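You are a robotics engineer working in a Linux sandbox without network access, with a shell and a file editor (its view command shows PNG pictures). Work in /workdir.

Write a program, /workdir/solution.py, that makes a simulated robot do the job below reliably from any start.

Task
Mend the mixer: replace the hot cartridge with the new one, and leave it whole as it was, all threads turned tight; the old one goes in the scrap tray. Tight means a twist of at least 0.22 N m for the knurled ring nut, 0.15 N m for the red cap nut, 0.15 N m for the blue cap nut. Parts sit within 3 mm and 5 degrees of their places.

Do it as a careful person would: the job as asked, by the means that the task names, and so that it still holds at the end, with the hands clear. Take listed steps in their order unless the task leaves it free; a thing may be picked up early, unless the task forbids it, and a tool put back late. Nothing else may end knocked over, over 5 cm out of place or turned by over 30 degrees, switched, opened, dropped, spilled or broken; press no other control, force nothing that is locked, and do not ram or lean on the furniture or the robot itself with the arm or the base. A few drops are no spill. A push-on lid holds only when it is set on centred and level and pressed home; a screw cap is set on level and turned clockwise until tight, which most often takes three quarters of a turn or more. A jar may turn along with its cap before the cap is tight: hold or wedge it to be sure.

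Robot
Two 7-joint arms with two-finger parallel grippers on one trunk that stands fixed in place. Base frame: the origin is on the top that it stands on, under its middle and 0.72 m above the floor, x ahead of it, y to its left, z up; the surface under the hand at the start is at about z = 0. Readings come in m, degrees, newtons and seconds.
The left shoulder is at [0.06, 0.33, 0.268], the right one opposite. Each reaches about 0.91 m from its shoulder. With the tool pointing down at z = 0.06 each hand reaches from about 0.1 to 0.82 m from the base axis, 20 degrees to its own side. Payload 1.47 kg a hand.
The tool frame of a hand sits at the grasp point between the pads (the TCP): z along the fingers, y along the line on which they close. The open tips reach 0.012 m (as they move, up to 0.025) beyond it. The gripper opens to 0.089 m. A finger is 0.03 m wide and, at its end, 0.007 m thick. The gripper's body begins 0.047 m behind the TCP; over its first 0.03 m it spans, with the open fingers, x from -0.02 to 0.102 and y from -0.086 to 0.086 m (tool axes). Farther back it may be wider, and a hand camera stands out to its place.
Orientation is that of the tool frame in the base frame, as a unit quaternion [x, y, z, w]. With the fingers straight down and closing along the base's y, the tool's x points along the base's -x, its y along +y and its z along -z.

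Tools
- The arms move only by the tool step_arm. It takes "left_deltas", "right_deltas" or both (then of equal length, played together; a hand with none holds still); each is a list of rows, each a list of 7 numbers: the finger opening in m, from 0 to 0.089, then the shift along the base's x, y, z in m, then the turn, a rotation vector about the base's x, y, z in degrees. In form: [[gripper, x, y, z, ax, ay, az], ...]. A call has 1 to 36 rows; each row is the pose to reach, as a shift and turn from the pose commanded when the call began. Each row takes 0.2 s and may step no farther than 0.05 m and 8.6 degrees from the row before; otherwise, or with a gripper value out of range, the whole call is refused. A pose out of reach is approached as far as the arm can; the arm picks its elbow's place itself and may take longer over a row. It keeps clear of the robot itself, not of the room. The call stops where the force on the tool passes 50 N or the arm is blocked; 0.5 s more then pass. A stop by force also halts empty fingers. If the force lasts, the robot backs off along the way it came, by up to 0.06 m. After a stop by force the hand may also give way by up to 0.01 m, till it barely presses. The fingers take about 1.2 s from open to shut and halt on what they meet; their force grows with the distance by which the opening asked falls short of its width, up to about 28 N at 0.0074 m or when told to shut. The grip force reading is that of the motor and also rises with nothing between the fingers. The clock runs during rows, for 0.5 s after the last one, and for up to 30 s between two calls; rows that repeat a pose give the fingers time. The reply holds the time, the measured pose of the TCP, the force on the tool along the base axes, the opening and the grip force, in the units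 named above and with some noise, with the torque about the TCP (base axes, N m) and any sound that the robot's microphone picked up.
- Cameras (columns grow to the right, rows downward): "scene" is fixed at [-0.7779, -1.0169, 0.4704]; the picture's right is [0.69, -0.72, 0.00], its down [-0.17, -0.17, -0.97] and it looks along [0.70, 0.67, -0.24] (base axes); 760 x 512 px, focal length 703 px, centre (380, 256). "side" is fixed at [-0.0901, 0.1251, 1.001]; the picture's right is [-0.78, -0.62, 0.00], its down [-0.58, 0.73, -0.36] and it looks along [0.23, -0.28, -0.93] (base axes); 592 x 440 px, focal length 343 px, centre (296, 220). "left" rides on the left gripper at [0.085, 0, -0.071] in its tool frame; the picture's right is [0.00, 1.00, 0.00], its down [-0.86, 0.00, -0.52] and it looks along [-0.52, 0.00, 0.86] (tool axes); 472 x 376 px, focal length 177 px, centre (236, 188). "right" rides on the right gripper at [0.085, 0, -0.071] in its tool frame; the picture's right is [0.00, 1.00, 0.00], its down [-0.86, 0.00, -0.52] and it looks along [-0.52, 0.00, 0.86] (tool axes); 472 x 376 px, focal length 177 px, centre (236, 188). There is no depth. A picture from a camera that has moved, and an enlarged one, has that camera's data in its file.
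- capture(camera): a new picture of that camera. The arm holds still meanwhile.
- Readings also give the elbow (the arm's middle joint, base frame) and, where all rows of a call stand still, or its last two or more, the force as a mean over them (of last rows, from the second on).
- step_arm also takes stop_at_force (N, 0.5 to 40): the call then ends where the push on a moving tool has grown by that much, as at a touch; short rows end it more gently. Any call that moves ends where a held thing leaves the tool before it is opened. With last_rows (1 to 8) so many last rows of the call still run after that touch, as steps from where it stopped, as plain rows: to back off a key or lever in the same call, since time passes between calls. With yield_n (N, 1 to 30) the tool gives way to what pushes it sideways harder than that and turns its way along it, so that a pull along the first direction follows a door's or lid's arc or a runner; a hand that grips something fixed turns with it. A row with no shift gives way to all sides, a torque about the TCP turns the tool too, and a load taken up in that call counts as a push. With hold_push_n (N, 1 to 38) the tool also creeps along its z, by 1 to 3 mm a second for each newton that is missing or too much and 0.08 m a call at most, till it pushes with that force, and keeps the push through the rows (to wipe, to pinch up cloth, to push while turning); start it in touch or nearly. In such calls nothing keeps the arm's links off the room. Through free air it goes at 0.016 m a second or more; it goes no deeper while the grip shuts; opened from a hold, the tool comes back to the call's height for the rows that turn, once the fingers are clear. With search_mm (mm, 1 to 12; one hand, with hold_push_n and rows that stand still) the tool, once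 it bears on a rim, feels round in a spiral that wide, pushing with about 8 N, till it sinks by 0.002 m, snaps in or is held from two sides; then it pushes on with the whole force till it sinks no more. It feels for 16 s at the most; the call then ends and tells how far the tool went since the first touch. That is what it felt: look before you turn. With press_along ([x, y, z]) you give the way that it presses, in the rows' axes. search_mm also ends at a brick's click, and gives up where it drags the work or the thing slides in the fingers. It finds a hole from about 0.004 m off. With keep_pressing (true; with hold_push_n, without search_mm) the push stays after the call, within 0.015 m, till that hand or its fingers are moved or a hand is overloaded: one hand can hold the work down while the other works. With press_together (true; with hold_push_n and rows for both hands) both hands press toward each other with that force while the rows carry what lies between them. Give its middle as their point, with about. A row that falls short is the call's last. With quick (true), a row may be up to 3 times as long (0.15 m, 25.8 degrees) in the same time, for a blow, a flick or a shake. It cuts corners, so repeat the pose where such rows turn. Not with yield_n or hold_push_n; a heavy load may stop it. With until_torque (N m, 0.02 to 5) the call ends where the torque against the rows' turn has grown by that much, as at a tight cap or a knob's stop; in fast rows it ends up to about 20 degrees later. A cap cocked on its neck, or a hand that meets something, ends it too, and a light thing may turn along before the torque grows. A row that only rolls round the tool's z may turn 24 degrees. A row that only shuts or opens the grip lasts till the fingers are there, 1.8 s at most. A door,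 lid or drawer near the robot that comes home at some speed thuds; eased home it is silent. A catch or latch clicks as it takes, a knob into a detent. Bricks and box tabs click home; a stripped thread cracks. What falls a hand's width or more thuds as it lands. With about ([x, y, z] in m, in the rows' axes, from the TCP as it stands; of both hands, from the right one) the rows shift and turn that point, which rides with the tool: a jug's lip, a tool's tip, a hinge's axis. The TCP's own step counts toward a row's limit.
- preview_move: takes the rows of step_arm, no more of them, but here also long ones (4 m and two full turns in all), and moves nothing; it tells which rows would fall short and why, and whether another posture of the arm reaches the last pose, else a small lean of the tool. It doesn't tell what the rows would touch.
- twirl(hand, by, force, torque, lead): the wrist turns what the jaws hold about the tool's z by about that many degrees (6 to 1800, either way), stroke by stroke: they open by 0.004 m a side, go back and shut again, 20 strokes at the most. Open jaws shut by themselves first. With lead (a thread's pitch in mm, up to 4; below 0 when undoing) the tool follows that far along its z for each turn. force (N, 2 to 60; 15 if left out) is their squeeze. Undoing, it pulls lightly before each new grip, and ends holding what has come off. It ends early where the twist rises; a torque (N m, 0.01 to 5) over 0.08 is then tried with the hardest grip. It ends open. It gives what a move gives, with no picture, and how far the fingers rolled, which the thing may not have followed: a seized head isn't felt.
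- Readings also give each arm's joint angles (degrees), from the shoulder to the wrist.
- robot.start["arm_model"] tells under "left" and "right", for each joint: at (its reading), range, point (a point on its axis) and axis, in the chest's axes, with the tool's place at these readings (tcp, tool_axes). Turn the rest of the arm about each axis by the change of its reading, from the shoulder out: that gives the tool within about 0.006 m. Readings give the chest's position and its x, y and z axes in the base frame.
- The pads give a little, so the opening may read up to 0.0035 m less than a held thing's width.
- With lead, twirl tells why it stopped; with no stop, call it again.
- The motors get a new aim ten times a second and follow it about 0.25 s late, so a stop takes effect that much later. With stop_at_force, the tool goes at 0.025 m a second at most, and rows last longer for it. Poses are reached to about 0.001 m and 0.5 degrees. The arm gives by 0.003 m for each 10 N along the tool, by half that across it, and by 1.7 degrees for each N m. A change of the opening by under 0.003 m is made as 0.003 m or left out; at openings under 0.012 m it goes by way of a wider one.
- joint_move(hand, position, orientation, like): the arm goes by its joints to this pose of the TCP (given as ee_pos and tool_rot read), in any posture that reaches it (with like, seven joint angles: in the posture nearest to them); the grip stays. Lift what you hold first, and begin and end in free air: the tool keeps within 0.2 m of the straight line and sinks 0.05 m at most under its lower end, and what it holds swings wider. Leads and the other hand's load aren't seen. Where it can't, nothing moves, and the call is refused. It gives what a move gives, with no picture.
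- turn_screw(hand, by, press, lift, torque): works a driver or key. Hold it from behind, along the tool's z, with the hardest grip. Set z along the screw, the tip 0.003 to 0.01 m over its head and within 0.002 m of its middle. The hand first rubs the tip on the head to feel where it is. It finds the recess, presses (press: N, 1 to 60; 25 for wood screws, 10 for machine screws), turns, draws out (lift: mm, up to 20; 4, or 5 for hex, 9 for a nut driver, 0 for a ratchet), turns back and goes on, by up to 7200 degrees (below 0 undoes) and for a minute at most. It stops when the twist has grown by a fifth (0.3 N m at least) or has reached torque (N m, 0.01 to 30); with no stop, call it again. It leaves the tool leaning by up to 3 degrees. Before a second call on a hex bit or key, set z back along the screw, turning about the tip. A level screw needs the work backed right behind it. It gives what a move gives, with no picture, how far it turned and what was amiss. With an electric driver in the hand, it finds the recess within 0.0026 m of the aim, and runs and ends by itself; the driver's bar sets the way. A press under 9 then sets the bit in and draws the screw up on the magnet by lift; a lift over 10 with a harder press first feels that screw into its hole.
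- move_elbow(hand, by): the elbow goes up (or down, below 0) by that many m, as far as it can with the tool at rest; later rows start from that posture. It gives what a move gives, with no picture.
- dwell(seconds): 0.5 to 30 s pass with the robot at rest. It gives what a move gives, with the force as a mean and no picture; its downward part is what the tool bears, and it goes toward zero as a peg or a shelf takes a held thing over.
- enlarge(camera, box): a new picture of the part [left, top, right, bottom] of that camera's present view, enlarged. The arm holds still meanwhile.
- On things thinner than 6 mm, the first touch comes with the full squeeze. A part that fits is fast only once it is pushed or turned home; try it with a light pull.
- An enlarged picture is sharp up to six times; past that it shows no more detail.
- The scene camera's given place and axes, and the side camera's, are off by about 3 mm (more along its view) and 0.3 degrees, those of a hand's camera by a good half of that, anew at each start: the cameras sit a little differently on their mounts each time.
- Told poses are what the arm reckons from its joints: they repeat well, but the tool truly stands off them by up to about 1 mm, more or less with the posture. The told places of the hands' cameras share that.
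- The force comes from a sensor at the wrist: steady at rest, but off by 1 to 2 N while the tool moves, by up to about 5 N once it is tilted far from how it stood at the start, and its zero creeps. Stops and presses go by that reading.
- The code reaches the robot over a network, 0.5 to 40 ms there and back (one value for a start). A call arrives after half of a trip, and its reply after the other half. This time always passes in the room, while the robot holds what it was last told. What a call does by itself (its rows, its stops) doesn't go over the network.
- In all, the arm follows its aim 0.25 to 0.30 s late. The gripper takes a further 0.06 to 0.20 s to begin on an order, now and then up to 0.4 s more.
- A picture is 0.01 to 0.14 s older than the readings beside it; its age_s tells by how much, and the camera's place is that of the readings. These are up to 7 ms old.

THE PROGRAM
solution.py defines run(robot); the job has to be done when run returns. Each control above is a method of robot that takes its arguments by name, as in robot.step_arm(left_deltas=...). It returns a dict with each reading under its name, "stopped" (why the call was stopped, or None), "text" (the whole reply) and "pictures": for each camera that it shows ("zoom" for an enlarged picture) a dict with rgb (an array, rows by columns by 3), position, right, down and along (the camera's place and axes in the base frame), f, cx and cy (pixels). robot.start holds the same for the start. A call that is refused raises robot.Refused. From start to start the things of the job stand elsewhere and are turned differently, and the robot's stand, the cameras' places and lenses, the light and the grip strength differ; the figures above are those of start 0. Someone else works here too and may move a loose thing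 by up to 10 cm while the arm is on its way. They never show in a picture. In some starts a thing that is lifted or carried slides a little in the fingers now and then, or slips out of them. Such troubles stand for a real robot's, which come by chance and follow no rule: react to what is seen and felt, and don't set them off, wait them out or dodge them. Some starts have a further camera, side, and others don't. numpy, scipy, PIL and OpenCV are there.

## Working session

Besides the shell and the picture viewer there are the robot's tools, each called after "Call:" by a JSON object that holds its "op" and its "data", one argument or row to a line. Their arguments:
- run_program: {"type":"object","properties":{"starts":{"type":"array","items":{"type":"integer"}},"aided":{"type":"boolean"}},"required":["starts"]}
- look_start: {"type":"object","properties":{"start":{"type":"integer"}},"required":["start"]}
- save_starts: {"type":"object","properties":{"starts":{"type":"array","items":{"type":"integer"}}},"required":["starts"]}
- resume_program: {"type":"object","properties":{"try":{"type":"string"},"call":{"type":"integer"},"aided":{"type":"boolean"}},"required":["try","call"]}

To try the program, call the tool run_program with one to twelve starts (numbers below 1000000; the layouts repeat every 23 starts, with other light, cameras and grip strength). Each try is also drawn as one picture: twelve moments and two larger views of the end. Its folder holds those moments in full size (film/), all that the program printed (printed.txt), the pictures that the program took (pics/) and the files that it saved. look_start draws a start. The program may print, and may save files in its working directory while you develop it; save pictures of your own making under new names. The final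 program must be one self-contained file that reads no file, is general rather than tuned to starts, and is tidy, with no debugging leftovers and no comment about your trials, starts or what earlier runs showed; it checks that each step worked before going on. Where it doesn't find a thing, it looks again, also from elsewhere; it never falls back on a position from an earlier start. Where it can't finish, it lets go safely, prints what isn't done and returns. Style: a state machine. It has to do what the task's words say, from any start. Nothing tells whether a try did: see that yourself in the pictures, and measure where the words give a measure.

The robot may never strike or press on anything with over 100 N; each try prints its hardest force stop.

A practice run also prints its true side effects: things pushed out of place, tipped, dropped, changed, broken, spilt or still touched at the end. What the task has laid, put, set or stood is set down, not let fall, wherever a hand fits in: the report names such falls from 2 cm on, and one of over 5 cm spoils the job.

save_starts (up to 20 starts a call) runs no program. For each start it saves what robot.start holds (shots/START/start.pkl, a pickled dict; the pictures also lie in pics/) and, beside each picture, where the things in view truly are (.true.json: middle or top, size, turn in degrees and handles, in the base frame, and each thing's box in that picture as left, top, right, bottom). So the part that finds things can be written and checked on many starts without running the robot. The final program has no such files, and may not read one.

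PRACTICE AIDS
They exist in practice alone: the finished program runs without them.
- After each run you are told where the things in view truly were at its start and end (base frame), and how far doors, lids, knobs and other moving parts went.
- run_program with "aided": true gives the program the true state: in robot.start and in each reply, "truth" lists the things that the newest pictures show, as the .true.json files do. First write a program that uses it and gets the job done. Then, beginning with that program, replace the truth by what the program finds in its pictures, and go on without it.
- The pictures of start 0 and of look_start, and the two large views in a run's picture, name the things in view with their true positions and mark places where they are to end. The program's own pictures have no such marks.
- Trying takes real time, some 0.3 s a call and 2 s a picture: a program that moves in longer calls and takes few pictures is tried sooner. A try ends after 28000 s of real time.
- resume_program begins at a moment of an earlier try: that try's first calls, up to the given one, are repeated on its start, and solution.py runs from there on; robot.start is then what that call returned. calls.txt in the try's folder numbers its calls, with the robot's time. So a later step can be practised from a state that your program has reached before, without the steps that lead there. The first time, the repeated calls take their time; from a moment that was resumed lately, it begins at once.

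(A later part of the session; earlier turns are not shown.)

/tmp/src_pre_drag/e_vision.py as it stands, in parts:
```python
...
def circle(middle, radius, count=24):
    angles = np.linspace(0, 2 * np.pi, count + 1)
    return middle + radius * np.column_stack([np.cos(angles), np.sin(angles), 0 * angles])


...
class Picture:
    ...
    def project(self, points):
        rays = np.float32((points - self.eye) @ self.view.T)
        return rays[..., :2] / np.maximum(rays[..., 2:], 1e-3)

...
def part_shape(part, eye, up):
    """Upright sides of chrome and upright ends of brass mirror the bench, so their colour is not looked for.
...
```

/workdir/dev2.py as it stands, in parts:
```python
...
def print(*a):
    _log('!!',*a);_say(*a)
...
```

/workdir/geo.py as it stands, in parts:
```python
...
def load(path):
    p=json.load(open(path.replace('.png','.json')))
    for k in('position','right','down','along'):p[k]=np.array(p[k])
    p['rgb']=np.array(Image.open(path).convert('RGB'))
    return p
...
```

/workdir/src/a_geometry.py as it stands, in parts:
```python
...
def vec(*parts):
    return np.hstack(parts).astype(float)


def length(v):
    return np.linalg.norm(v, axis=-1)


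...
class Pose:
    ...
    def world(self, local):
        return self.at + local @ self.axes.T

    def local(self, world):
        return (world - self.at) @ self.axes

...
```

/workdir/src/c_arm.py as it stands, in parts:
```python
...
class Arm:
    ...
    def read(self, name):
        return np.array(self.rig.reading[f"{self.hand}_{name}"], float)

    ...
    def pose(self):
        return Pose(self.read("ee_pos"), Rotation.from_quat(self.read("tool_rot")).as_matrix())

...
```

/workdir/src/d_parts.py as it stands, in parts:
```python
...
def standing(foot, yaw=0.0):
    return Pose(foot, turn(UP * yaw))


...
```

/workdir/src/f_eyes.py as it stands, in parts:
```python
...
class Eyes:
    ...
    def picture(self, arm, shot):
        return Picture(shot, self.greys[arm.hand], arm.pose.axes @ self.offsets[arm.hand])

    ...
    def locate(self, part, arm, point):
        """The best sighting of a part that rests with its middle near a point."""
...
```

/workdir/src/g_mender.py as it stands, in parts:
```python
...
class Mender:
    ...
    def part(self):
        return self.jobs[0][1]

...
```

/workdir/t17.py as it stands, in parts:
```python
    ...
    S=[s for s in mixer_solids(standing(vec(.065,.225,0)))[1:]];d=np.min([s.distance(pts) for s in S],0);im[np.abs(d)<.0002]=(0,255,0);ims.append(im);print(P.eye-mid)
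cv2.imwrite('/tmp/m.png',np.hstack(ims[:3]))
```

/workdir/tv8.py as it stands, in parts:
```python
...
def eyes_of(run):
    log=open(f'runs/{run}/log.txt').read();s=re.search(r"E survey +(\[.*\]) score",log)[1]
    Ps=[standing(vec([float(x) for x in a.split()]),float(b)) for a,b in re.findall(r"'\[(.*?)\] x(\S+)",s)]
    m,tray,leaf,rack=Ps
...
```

Call:
{"op": "resume_program", "data": {
  "try": "031_start84",
  "call": 286,
  "aided": true
}}

```text
start 84: the program ran to its end; ended at 693 s after 72 calls; force stops 0; side effects: none; picture: runs/041_start84/film.png
truly, at the start (base frame, m): new cartridge middle [0.168, 0.09, 0.039], turned 26.0 degrees; chrome shroud middle [0.065, -0.075, 0.062], turned -90.0 degrees; tap lever middle [0.043, -0.075, 0.089], turned -90.0 degrees; chrome shroud middle [0.065, -0.225, 0.062], turned -90.0 degrees; tap lever middle [0.043, -0.225, 0.089], turned -90.0 degrees; red cap nut middle [0.065, -0.075, 0.106], turned -90.0 degrees; blue cap nut middle [0.065, -0.225, 0.106], turned -90.0 degrees; scrap top [0.235, -0.45, 0.004], turned -90.0 degrees; leaflet middle [0.422, -0.043, 0.133], turned -73.0 degrees; scrap tray middle [0.235, -0.45, 0.015], turned -90.0 degrees
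truly, at the end (base frame, m): new cartridge middle [0.065, -0.075, 0.069], turned -114.0 degrees; chrome shroud middle [0.065, -0.075, 0.062], turned -89.0 degrees; tap lever middle [0.257, -0.031, 0.009], turned 93.0 degrees; chrome shroud middle [0.065, -0.225, 0.062], turned -90.0 degrees; tap lever middle [0.043, -0.225, 0.089], turned -90.0 degrees; red cap nut middle [0.167, -0.147, 0.008], turned -64.0 degrees; blue cap nut middle [0.065, -0.225, 0.106], turned -90.0 degrees; hot cartridge middle [0.242, -0.465, 0.014], turned -165.0 degrees; scrap top [0.235, -0.45, 0.004], turned -90.0 degrees
The mixer is mended.
```

```bash
cd /workdir && cat > dg.sh <<'E'
grep -E "^@ (drag|pick|set)|!!|DRAG|E spot|stop_a.: 10" runs/$1/log.txt | sed -E 's/ q=\[.*\]//; s/ +/ /g; s/ cpu.*//; s/np.float64//; s/array//g; s/ Mz.*stop_a.: 10//' | awk '/E spot/{if($0!~/score 0\.[5-9]/&&$0!~/score 0\.4[3-9]/)next}{print}' | cut -c1-${2:-165} | head -${3:-30}
E
chmod +x dg.sh; ./dg.sh 041_start84
```

```text
 E spot lever [ 0.3002 -0.019 0. ] x21.2 z[0. 0. 1.] score 0.51 TRUE [0.322, -0.02, 0.031] yaw 98.0 tilt 50 err [ -1.2 9. -22. ]
 E spot lever [ 0.2355 -0.2252 0. ] x113.5 z[0. 0. 1.] score 0.44 TRUE [0.043, -0.225, 0.089] yaw -90.0 tilt 0 err [183.7 19.9 -80. ]
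 E spot lever [0.0715 0.0008 0. ] x-138.3 z[0. 0. 1.] score 0.44 TRUE [0.043, -0.225, 0.089] yaw -90.0 tilt 0 err [ 12.1 211.1 -80. ]
@ pick_up lever call 56 t=663.1
@ set_down lever call 64 t=681.0
!! The mixer is mended.
```

Call:
{"op": "resume_program", "data": {
  "try": "030_start52",
  "call": 388,
  "aided": true
}}

```text
start 52: the program ran to its end; ended at 2692 s after 1744 calls; force stops 0; side effects: none; picture: runs/042_start52/film.png
truly, at the start (base frame, m): new cartridge middle [0.119, 0.111, 0.047], turned 164.0 degrees; chrome shroud middle [0.065, 0.225, 0.062], turned -90.0 degrees; tap lever middle [0.043, 0.225, 0.089], turned -90.0 degrees; chrome shroud middle [0.065, 0.075, 0.062], turned -90.0 degrees; tap lever middle [0.043, 0.075, 0.089], turned -90.0 degrees; red cap nut middle [0.065, 0.225, 0.106], turned -90.0 degrees; blue cap nut middle [0.065, 0.075, 0.106], turned -90.0 degrees; scrap top [0.235, -0.15, 0.004], turned -90.0 degrees; leaflet middle [0.386, 0.257, 0.133], turned -102.0 degrees; scrap tray middle [0.235, -0.15, 0.015], turned -90.0 degrees
truly, at the end (base frame, m): new cartridge middle [0.065, 0.225, 0.069], turned 52.0 degrees; chrome shroud middle [0.065, 0.226, 0.062], turned -155.0 degrees; tap lever middle [0.214, -0.06, 0.01], turned -98.0 degrees; chrome shroud middle [0.065, 0.075, 0.062], turned -90.0 degrees; tap lever middle [0.043, 0.075, 0.089], turned -90.0 degrees; red cap nut middle [0.199, 0.302, 0.008], turned 56.0 degrees; blue cap nut middle [0.065, 0.075, 0.106], turned -90.0 degrees; hot cartridge middle [0.243, -0.167, 0.014], turned -135.0 degrees; scrap top [0.233, -0.163, 0.004], turned -84.0 degrees; scrap tray middle [0.233, -0.163, 0.015], turned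 -84.0 degrees
DRAG: neither hand gets at the lever
DRAG: neither hand gets at the lever
DRAG: neither hand gets at the lever
DRAG: neither hand gets at the lever
DRAG: neither hand gets at the lever
DRAG: neither hand gets at the lever
DRAG: neither hand gets at the lever
DRAG: neither hand gets at the lever
DRAG: neither hand gets at the lever
DRAG: neither hand gets at the lever
DRAG: neither hand gets at the lever
Not done: clear away the lever, which is lost from sight.
```

Call:
{"op": "resume_program", "data": {
  "try": "030_start69",
  "call": 229,
  "aided": true
}}

```text
start 69: the program ran to its end; ended at 1072 s after 281 calls; force stops 0; side effects: none; picture: runs/043_start69/film.png
truly, at the start (base frame, m): new cartridge middle [0.063, 0.123, 0.039], turned 151.0 degrees; chrome shroud middle [0.065, -0.075, 0.062], turned -90.0 degrees; tap lever middle [0.043, -0.075, 0.089], turned -90.0 degrees; chrome shroud middle [0.065, -0.225, 0.062], turned -90.0 degrees; tap lever middle [0.043, -0.225, 0.089], turned -90.0 degrees; red cap nut middle [0.065, -0.075, 0.106], turned -90.0 degrees; blue cap nut middle [0.065, -0.225, 0.106], turned -90.0 degrees; scrap top [0.235, -0.45, 0.004], turned -90.0 degrees; leaflet middle [0.388, -0.09, 0.133], turned -96.0 degrees; scrap tray middle [0.235, -0.45, 0.015], turned -90.0 degrees
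truly, at the end (base frame, m): new cartridge middle [0.139, 0.055, 0.039], turned -10.0 degrees; chrome shroud middle [0.152, -0.236, 0.022], turned 25.0 degrees; tap lever middle [0.256, -0.094, 0.009], turned 82.0 degrees; chrome shroud middle [0.065, -0.225, 0.062], turned -90.0 degrees; tap lever middle [0.043, -0.225, 0.089], turned -90.0 degrees; knurled ring nut middle [0.197, 0.01, 0.013], turned -14.0 degrees; red cap nut middle [0.196, -0.095, 0.008], turned -56.0 degrees; blue cap nut middle [0.065, -0.225, 0.106], turned -90.0 degrees; hot cartridge middle [0.187, -0.057, 0.01], turned 145.0 degrees; scrap top [0.235, -0.45, 0.004], turned -90.0 degrees
PICK_UP: the old cartridge is not to be seen
PICK_UP: the old cartridge is not to be seen
PICK_UP: the old cartridge is not where it was seen
PICK_UP: the old cartridge is not to be seen
The mixer is mended.
```

```bash
cd /workdir; ./dg.sh 042_start52 175 34; echo; ./dg.sh 043_start69 175 30; grep -n "slipped" -A12 runs/031_start84/log.txt | grep "E spot lever" | head -3 | cut -c1-200;  grep "E spot lever" runs/031_start84/log.txt | tail -3 | cut -c1-200
```

```text
 E spot lever [0.2432 0.0847 0.002 ] x122.5 z[0. 0. 1.] score 0.47 TRUE [0.214, -0.06, 0.01] yaw -98.0 tilt 90 err [ 17.4 163.3 1. ]
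 E spot lever [0.2285 0.1225 0. ] x-90.5 z[0. 0. 1.] score 0.45 TRUE [0.214, -0.06, 0.01] yaw -98.0 tilt 90 err [ 14.3 160.5 -1. ]
 E spot lever [0.2142 0.144 0. ] x-70.5 z[0. 0. 1.] score 0.45 TRUE [0.214, -0.06, 0.01] yaw -98.0 tilt 90 err [ 7.6 183.3 -1. ]
 E spot lever [0.2362 0.0405 0. ] x89.3 z[0. 0. 1.] score 0.46 TRUE [0.214, -0.06, 0.01] yaw -98.0 tilt 90 err [ 22.5 122.5 -1. ]
 E spot lever [0.2345 0.123 0. ] x-91.0 z[0. 0. 1.] score 0.46 TRUE [0.214, -0.06, 0.01] yaw -98.0 tilt 90 err [ 20.1 161. -1. ]
 E spot lever [0.1325 0.2887 0.008 ] x-88.8 z[0. 0. 1.] score 0.43 TRUE [0.043, 0.075, 0.089] yaw -90.0 tilt 0 err [ 90. 191.7 -72. ]
 E spot lever [0.157 0.1665 0. ] x-24.7 z[0. 0. 1.] score 0.45 TRUE [0.043, 0.075, 0.089] yaw -90.0 tilt 0 err [134. 82.3 -80. ]
 E spot lever [ 0.074 -0.0045 0. ] x130.5 z[0. 0. 1.] score 0.44 TRUE [0.043, 0.075, 0.089] yaw -90.0 tilt 0 err [ 16.7 -62.8 -80. ]
 E spot lever [0.2416 0.0862 0.002 ] x127.8 z[0. 0. 1.] score 0.48 TRUE [0.214, -0.06, 0.01] yaw -98.0 tilt 90 err [ 14.1 163.6 1. ]
 E spot lever [0.2377 0.134 0. ] x-80.5 z[0. 0. 1.] score 0.45 TRUE [0.214, -0.06, 0.01] yaw -98.0 tilt 90 err [ 27.4 172.3 -1. ]
 E spot lever [0.2368 0.0422 0. ] x92.2 z[0. 0. 1.] score 0.51 TRUE [0.214, -0.06, 0.01] yaw -98.0 tilt 90 err [ 21.9 124.2 -1. ]
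 E spot lever [0.139 0.2873 0.008 ] x-90.0 z[0. 0. 1.] score 0.47 TRUE [0.043, 0.075, 0.089] yaw -90.0 tilt 0 err [ 96. 190.3 -72. ]
@ pick_up lever call 185 t=1001.4
@ drag lever call 185 t=1001.4
 DRAG ('right', ([0.2696, 0.0304, 0.0354]), ([-0.3748, 0.6419, -0.6689]), (41.57592465677732), ([-0. , -0.045, 0. ]))
 #189 step_12 r t=1020.9 p=[0.2691, -0.0132, 0.033] F=[-0.2, 1.5, -0.3]} 
 E spot lever [0.242 0.0822 0.002 ] x-115.8 z[0. 0. 1.] score 0.45 TRUE [0.214, -0.06, 0.01] yaw -98.0 tilt 90 err [ 18.4 122.3 1. ]
 E spot lever [0.2425 0.0882 0.002 ] x128.3 z[0. 0. 1.] score 0.50 TRUE [0.214, -0.06, 0.01] yaw -98.0 tilt 90 err [ 14.8 165.4 1. ]
 E spot lever [ 0.2213 -0.0238 0. ] x-104.4 z[0. 0. 1.] score 0.47 TRUE [0.214, -0.06, 0.01] yaw -98.0 tilt 90 err [ 1.8 14.9 -1. ]
@ pick_up lever call 227 t=1048.3
@ drag lever call 227 t=1048.3
 DRAG None
!! DRAG: neither hand gets at the lever
 E spot lever [0.242 0.0989 0.002 ] x132.2 z[0. 0. 1.] score 0.53 TRUE [0.214, -0.06, 0.01] yaw -98.0 tilt 90 err [ 13.2 175.2 1. ]
 E spot lever [ 0.2132 -0.0241 0. ] x-93.5 z[0. 0. 1.] score 0.44 TRUE [0.214, -0.06, 0.01] yaw -98.0 tilt 90 err [-2.1 14. -1. ]
 E spot lever [0.207 0.1457 0. ] x175.8 z[0. 0. 1.] score 0.46 TRUE [0.043, 0.075, 0.089] yaw -90.0 tilt 0 err [142. 72.3 -80. ]
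 E spot lever [0.2332 0.0304 0. ] x-179.8 z[0. 0. 1.] score 0.46 TRUE [0.214, -0.06, 0.01] yaw -98.0 tilt 90 err [-2.8 90.3 -1. ]
@ pick_up lever call 262 t=1080.4
@ drag lever call 262 t=1080.4
 DRAG None
!! DRAG: neither hand gets at the lever
 E spot lever [0.2417 0.0612 0. ] x98.3 z[0. 0. 1.] score 0.48 TRUE [0.214, -0.06, 0.01] yaw -98.0 tilt 90 err [ 24.5 142.9 -1. ]
 E spot lever [0.245 0.0964 0.002 ] x-72.2 z[0. 0. 1.] score 0.46 TRUE [0.214, -0.06, 0.01] yaw -98.0 tilt 90 err [ 37.7 135.5 1. ]
 E spot lever [0.2245 0.0452 0. ] x71.0 z[0. 0. 1.] score 0.44 TRUE [0.214, -0.06, 0.01] yaw -98.0 tilt 90 err [ 17.6 126. -1. ]

 E spot old cartridge [ 0.2315 -0.3056 0.01 ] x-123.6 z[0.08 1. 0. ] score 0.59 TRUE [0.235, -0.267, 0.01] yaw 176.0 tilt 90 err [-0.2 0.2 0. ]
 E spot old cartridge [ 0.2305 -0.3038 0.0098] x-97.9 z[0.14 0.97 0.19] score 0.49 TRUE [0.235, -0.267, 0.01] yaw 176.0 tilt 90 err [0.8 1.1 7.2]
 E spot old cartridge [ 0.2328 -0.3057 0.01 ] x-126.2 z[0.13 0.99 0. ] score 0.44 TRUE [0.235, -0.267, 0.01] yaw 176.0 tilt 90 err [2.7 0. 0. ]
@ pick_up old cartridge call 50 t=568.2
!! PICK_UP: the old cartridge is not to be seen
 E spot old cartridge [ 0.2313 -0.3045 0.01 ] x-123.6 z[0.08 1. 0. ] score 0.56 TRUE [0.235, -0.267, 0.01] yaw 176.0 tilt 90 err [-0.5 1.4 0. ]
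 E spot old cartridge [ 0.2295 -0.3135 0.01 ] x-123.7 z[0.08 1. 0. ] score 0.43 TRUE [0.235, -0.267, 0.01] yaw 176.0 tilt 90 err [-2.2 -7.6 0. ]
@ pick_up old cartridge call 84 t=635.5
!! PICK_UP: the old cartridge is not to be seen
 E spot old cartridge [ 0.2313 -0.3049 0.01 ] x-123.3 z[0.08 1. 0. ] score 0.47 TRUE [0.235, -0.267, 0.01] yaw 176.0 tilt 90 err [-0.7 1. 0. ]
 E spot old cartridge [ 0.2324 -0.3061 0.01 ] x-123.2 z[0.08 1. 0. ] score 0.52 TRUE [0.235, -0.267, 0.01] yaw 176.0 tilt 90 err [ 0.3 -0.2 0. ]
@ pick_up old cartridge call 148 t=778.7
@ drag old cartridge call 148 t=778.7
 DRAG ('left', ([ 0.2284, -0.3192, 0.0423]), ([ 0.1296, 0.0717, -0.989 ]), (127.60224737734488), ([0.025, 0. , 0. ]))
 #158 step_7 l t=818.9 p=[0.2536, -0.3194, 0.0387] F=[-0.7, 0.0, 0.0]} 
 E spot old cartridge [ 0.2641 -0.2998 0.01 ] x-114.5 z[-0.08 1. 0. ] score 0.59 TRUE [0.259, -0.262, 0.01] yaw 5.0 tilt 90 err [2.1 1.1 0. ]
 E spot old cartridge [ 0.2616 -0.3012 0.01 ] x-114.1 z[-0.08 1. 0. ] score 0.49 TRUE [0.259, -0.262, 0.01] yaw 5.0 tilt 90 err [-0.6 -0.4 0. ]
 E spot old cartridge [ 0.2604 -0.3035 0.01 ] x-114.5 z[-0.08 1. 0. ] score 0.44 TRUE [0.259, -0.262, 0.01] yaw 5.0 tilt 90 err [-1.6 -2.6 0. ]
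@ pick_up old cartridge call 194 t=891.6
@ drag old cartridge call 194 t=891.6
 DRAG ('left', ([ 0.2616, -0.2486, 0.0431]), ([ 0.0548, 0.0921, -0.9942]), (-110.19748170141418), ([-0.0116, -0.0435, 0. ]))
 #200 step_12 l t=919.9 p=[0.2507, -0.2914, 0.0424] F=[-0.2, 1.5, 4.5]} 
 E spot old cartridge [ 0.2566 -0.3418 0.01 ] x-106.4 z[-0.22 0.98 0. ] score 0.60 TRUE [0.248, -0.306, 0.01] yaw 13.0 tilt 90 err [0.2 2.3 0. ]
@ pick_up old cartridge call 205 t=924.0
!! PICK_UP: the old cartridge is not where it was seen
@ pick_up old cartridge call 217 t=947.6
!! PICK_UP: the old cartridge is not to be seen
 E spot old cartridge [ 0.256 -0.3733 0.01 ] x-107.6 z[-0.2 0.98 0. ] score 0.59 TRUE [0.25, -0.336, 0.01] yaw 11.0 tilt 90 err [-1.7 0.9 0. ]
 E spot old cartridge [ 0.2598 -0.3756 0.01 ] x-107.9 z[-0.19 0.98 0. ] score 0.54 TRUE [0.25, -0.336, 0.01] yaw 11.0 tilt 90 err [ 2.3 -1.3 0. ]
 E spot old cartridge [ 0.2555 -0.3768 0.01 ] x-107.9 z[-0.19 0.98 0. ] score 0.56 TRUE [0.25, -0.336, 0.01] yaw 11.0 tilt 90 err [-1.9 -2.6 0. ]
98-   E spot lever [ 0.2287 -0.1706  0.    ] x166.0 z[0. 0. 1.] score 0.43 
   E spot lever [ 0.14   -0.0075  0.    ] x-89.8 z[0. 0. 1.] score 0.43 
   E spot lever None score 0.39 
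   E spot lever [ 0.3015 -0.0208  0.    ] x-8.8 z[0. 0. 1.] score 0.44 
```

```bash
cd /workdir && cat vr.py sh1.py sh2.py | cut -c1-260; grep -l "lever slipped" runs/0[23]*/log.txt | tr '\n' ' '
```

```text
# replay helper for runs made with dev_eyes.py
exec(open('vb.py').read())
def records(run):
    L=[json.loads(l) for l in open(f'runs/{run}/looks.jsonl')]
    fs=sorted(glob.glob(f'runs/{run}/pics/*_zoom.png'),key=lambda f:int(os.path.basename(f).split('_')[0]))
    Z=[l for l in L if l['zoom']]
    assert len(fs)>=len(Z),(len(fs),len(Z))
    for l,f in zip(Z,fs): l['file']=f
    return Z
def picture(l):
    p=pic(l['file']);return p,Picture(p,l['grey'],np.array(l['offset']))
# gathers locate pictures of chrome parts with what was found there
exec(open('tv8.py').read().split("if __name__")[0])
out=[]
for run in sorted(os.path.basename(r) for r in glob.glob('runs/029_*')+glob.glob('runs/03[0-9]_*')):
    try: Z=records(run);e=eyes_of(run)
    except Exception as x: print(run,'skip',str(x)[:50]);continue
    last=None
    for l in Z:
        if l['tag']!='locate shroud' or not l['truth']: continue
        p=json.load(open(l['file'][:-3]+'json'));p=p.get('camera',p) if 'position' not in p else p
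        eye=vec(p['position']);d=np.array(p['along'])+np.array(p['right'])*(236-p['cx'])/p['f']+np.array(p['down'])*(188-p['cy'])/p['f'];c=eye+d*(.018-eye[2])/d[2]
        ts=[t for t in l['truth'] if t['name']=='chrome shroud' and t['centre'][2]<.055 and length((c-t['centre'])[:2])<.04]
        key=(tuple((c*50).round()),tuple((eye*20).round()))
        if key==last: continue
        last=key;out.append((run,l['n'],l['file'],l['grey'],l['offset'],c,ts[0] if ts else None))
import pickle;pickle.dump(out,open('/tmp/sh.pkl','wb'))
from collections import Counter
print(Counter((o[-1] and ('up' if o[-1]['tilt']<20 else 'inv' if o[-1]['tilt']>160 else 'lie')) for o in out))
print([(o[0],o[1],o[-1]['tilt']) for o in out if o[-1] and 20<o[-1]['tilt']<160])
# scores the gathered pictures with the present sources
exec(open('tv8.py').read().split("if __name__")[0])
import pickle
from multiprocessing import Pool
D=pickle.load(open('/tmp/sh.pkl','rb'));EY={}
def one(o):
    run,n,f,grey,off,c,t=o;e=EY[run]=EY.get(run) or eyes_of(run);part=PARTS['shroud'];part.pose=standing(c)
    p,P=picture(dict(file=f,grey=grey,offset=off));e.close_up=lambda *a:P;s=e.locate(part,None,c)
    return s.score,s.pose.at,s.pose.axes
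if __name__=='__main__':
    cv2.setNumThreads(1)
    keep=range(len(D))
    if len(sys.argv)>2: old=pickle.load(open(sys.argv[2],'rb'));keep=[i for i in old if D[i][-1] or old[i][0]>.33]
    with Pool(2) as pool: R=dict(zip(keep,pool.map(one,[D[i] for i in keep],8)))
    pickle.dump(R,open(sys.argv[1],'wb'))
    import collections;S=collections.defaultdict(list)
    for i,(s,at,axes) in R.items():
        t=D[i][-1];mid=at+axes[:,2]*.018;k=lambda z:'up' if z>.7 else 'inv' if z<-.7 else 'lie'
        if t: tk=k(np.cos(np.radians(t['tilt'])));S[('true',tk,'ok' if length(mid-t['centre'])<.006 and k(axes[2,2])==tk else 'WRONG')].append(round(float(s),2))
        elif s>.36: S['phantom',k(axes[2,2])].append(round(float(s),2))
    for k,v in sorted(S.items()): print(k,len(v),sorted(v,reverse=k[0]=='phantom')[:22])
runs/025_start2/log.txt runs/030_start52/log.txt runs/030_start56/log.txt runs/030_start59/log.txt runs/030_start60/log.txt runs/030_start61/log.txt runs/030_start69/log.txt runs/031_start74/log.txt runs/031_start84/log.txt runs/032_start103/log.txt runs/032_start107/log.txt runs/032_start93/log.txt runs/032_start97/log.txt runs/034_start129/log.txt runs/036_start143/log.txt runs/036_start144/log.txt 
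```

```bash
cd /workdir && sed -e "s/locate shroud/locate lever/; s/chrome shroud/tap lever/; s/(.018-eye/(.009-eye/; s#/tmp/sh.pkl#/tmp/lv.pkl#; s/glob.glob('runs\/03\[0-9\]_\*')/glob.glob('runs\/03[0-9]_*')+glob.glob('runs\/04[12]_*')/" sh1.py | grep -v "^print" > lv1.py && cat >> lv1.py <<'E'
print(Counter(o[-1] and round(o[-1]['tilt'],-1) for o in out));print(sorted({(o[0][:3]+o[0][9:],o[-1]['tilt'],tuple(o[-1]['centre'])) for o in out if o[-1] and 8<o[-1]['tilt']<172}))
E
python lv1.py | tail -3; for r in 030_start56 030_start59 030_start60 030_start61 031_start74 025_start2; do echo $r $(grep -h -A40 "lever slipped" runs/$r/log.txt | grep -m1 "E spot lever" | cut -c16-170); done; cat tv8.py | head -30 | cut -c1-220
```

```text
042_start52 skip not enough values to unpack (expected 4, got 3)
Counter({0: 73, None: 62, 180: 6})
[]
030_start56 None score 0.34 TRUE [0.043, 0.075, 0.089] yaw -90.0 tilt 0 err [ 22.2 149.9 -9. ]
030_start59
030_start60
030_start61 [ 0.0829 -0.1314 0.008 ] x-14.2 z[0. 0. 1.] score 0.42 TRUE [0.176, -0.102, 0.009] yaw -76.0 tilt 0 err [-71.7 -34.8 8. ]
031_start74
025_start2
# replays locate pictures of unaided runs: tv8.py run from to
exec(open('vr.py').read());exec(open('src/f_eyes.py').read())
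import re
def eyes_of(run):
    log=open(f'runs/{run}/log.txt').read();s=re.search(r"E survey +(\[.*\]) score",log)[1]
    Ps=[standing(vec([float(x) for x in a.split()]),float(b)) for a,b in re.findall(r"'\[(.*?)\] x(\S+)",s)]
    m,tray,leaf,rack=Ps
    class R: solids={'mixer':mixer_solids(m),'neck':[neck_solid(m)],'leaflet':leaflet_solids(leaf),'rack':rack_solids(rack),"robot's feet":FEET,'walls':bench_limits(m),'tray':tray_solids(tray)}
    e=Eyes(R);e.floors={'plate':(m.moved(vec(0,-.075,0)),PLATE_SIZE),'t':(tray,vec(TRAY_SIZE[:2],TRAY_FLOOR)),'r':(rack,RACK_SIZE)};return e
if __name__=='__main__':
  run=sys.argv[1];e=eyes_of(run)
  for l in records(run):
    if not l['tag'].startswith('locate') or not int(sys.argv[2])<=l['n']<=int(sys.argv[3]): continue
    part=PARTS[l['tag'][7:]];p,P=picture(l);e.close_up=lambda *a:P
    d=np.array(p['along'])+np.array(p['right'])*(236-p['cx'])/p['f']+np.array(p['down'])*(188-p['cy'])/p['f'];c=P.eye+d*(part.height/2-P.eye[2])/d[2]
    s=e.locate(part,None,c)
    if s.score>.33: print(l['n'],part.name,'%.2f'%s.score,s.pose.at.round(3),s.pose.axes[:,2].round(1),round(bearing(s.pose.axes[:,0])))
```

```bash
cd /workdir && sed -i "s/^def eyes_of(run):/def eyes_of(run):\n    run={'042_start52':'030_start52','041_start84':'031_start84'}.get(run,run)/; s/'tray':tray_solids(tray)}$/'tray':tray_solids(tray)}\n    R.things=staticmethod(lambda *out:[s for n,ss in R.solids.items() if n not in out for s in ss])/; s/    m,tray,leaf,rack=Ps/    m,tray,leaf,rack=Ps;fl=(leaf.moved(leaf.axes[:,0]*LEAFLET_DEPTH\/2),vec(LEAFLET_DEPTH,LEAFLET_WIDTH,LEAFLET_FOOT))/; s/'r':(rack,RACK_SIZE)}/'r':(rack,RACK_SIZE),'l':fl}/" tv8.py && python lv1.py | tail -2 && cat > lv2.py <<'E'
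exec(open('tv8.py').read().split("if __name__")[0])
import pickle
from multiprocessing import Pool
D=pickle.load(open('/tmp/lv.pkl','rb'));EY={}
def one(o):
    run,n,f,grey,off,c,t=o;e=EY[run]=EY.get(run) or eyes_of(run);part=PARTS['lever'];part.pose=standing(c)
    p,P=picture(dict(file=f,grey=grey,offset=off));e.close_up=lambda *a:P;s=e.locate(part,None,c)
    return s.score,s.pose.at,s.pose.axes
if __name__=='__main__':
    cv2.setNumThreads(1)
    keep=range(len(D))
    if len(sys.argv)>2: old=pickle.load(open(sys.argv[2],'rb'));keep=[i for i in old if D[i][-1] or old[i][0]>.38]
    with Pool(2) as pool: R=dict(zip(keep,pool.map(one,[D[i] for i in keep],8)))
    pickle.dump(R,open(sys.argv[1],'wb'))
    import collections;S=collections.defaultdict(list)
    for i,(s,at,axes) in R.items():
        t=D[i][-1];mid=at+axes@vec(.022,0,.009);k=lambda z:'flat' if abs(z)>.99 else 'side' if abs(z)<.2 else 'lean'
        if t: tk=k(np.cos(np.radians(t['tilt'])));S[('true',tk,'ok' if length(mid-t['centre'])<.006 and k(axes[2,2])==tk else 'WRONG')].append(round(float(s),2))
        elif s>.33: S['phantom',k(axes[2,2])].append(round(float(s),2))
    for k,v in sorted(S.items()): print(k,len(v),sorted(v,reverse=k[0]=='phantom' or k[2]=='WRONG')[:20])
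E
time python lv2.py /tmp/lv_a.pkl
cat > lv3.py <<'E'
exec(open('lv2.py').read().split("if __name__=='__main__':\n    cv2")[0])
R=pickle.load(open(sys.argv[1],'rb'));T=lambda i:D[i][-1] and D[i][-1]['tilt']
I=[i for i in R if T(i) and 80<T(i)<100][::7][:2]+[i for i in R if T(i) and 20<T(i)<70][:1]+sorted([i for i in R if T(i)==0],key=lambda i:R[i][0])[3:6:2]+sorted([i for i in R if not D[i][-1]],key=lambda i:-R[i][0])[:9:3]
ims=[]
for i in I:
    p,P=picture(dict(file=D[i][2],grey=D[i][3],offset=D[i][4]));im=p['rgb'][...,::-1].copy();s,at,axes=R[i];pose=Pose(at,axes)
    for a,b in P.project(pose.world(part_shape(PARTS['lever'],pose.local(P.eye),axes[2]).outlines[0])): cv2.circle(im,(int(a[0]),int(a[1])),1,(0,0,255),-1)
    cv2.putText(im,f'{s:.2f} {T(i)}',(5,25),0,.8,(0,255,0),2);ims.append(cv2.resize(im,(354,282)))
ims+=[ims[0]*0]*(8-len(ims));cv2.imwrite('/tmp/m.png',np.vstack([np.hstack(ims[:4]),np.hstack(ims[4:8])]))
E
python lv3.py /tmp/lv_a.pkl
```

```text
Counter({None: 1116, 0: 74, 90: 35, 180: 6, 50: 4})
[('04184', 50, (0.322, -0.02, 0.031)), ('04252', 90, (0.214, -0.06, 0.01))]
('phantom', 'flat') 635 [0.81, 0.81, 0.79, 0.79, 0.79, 0.78, 0.77, 0.77, 0.76, 0.76, 0.76, 0.75, 0.74, 0.74, 0.58, 0.54, 0.53, 0.53, 0.53, 0.53]
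('true', 'flat', 'WRONG') 2 [0.38, 0.34]
('true', 'flat', 'ok') 78 [0.64, 0.71, 0.71, 0.72, 0.72, 0.72, 0.72, 0.73, 0.73, 0.75, 0.75, 0.76, 0.77, 0.77, 0.77, 0.77, 0.77, 0.77, 0.77, 0.77]
('true', 'lean', 'WRONG') 4 [0.49, 0.48, 0.41, 0.38]
('true', 'side', 'WRONG') 35 [0.44, 0.43, 0.42, 0.42, 0.42, 0.42, 0.41, 0.41, 0.41, 0.41, 0.4, 0.4, 0.4, 0.4, 0.4, 0.4, 0.4, 0.39, 0.39, 0.39]
real	3m44.767s
user	7m14.181s
sys	0m3.693s
```

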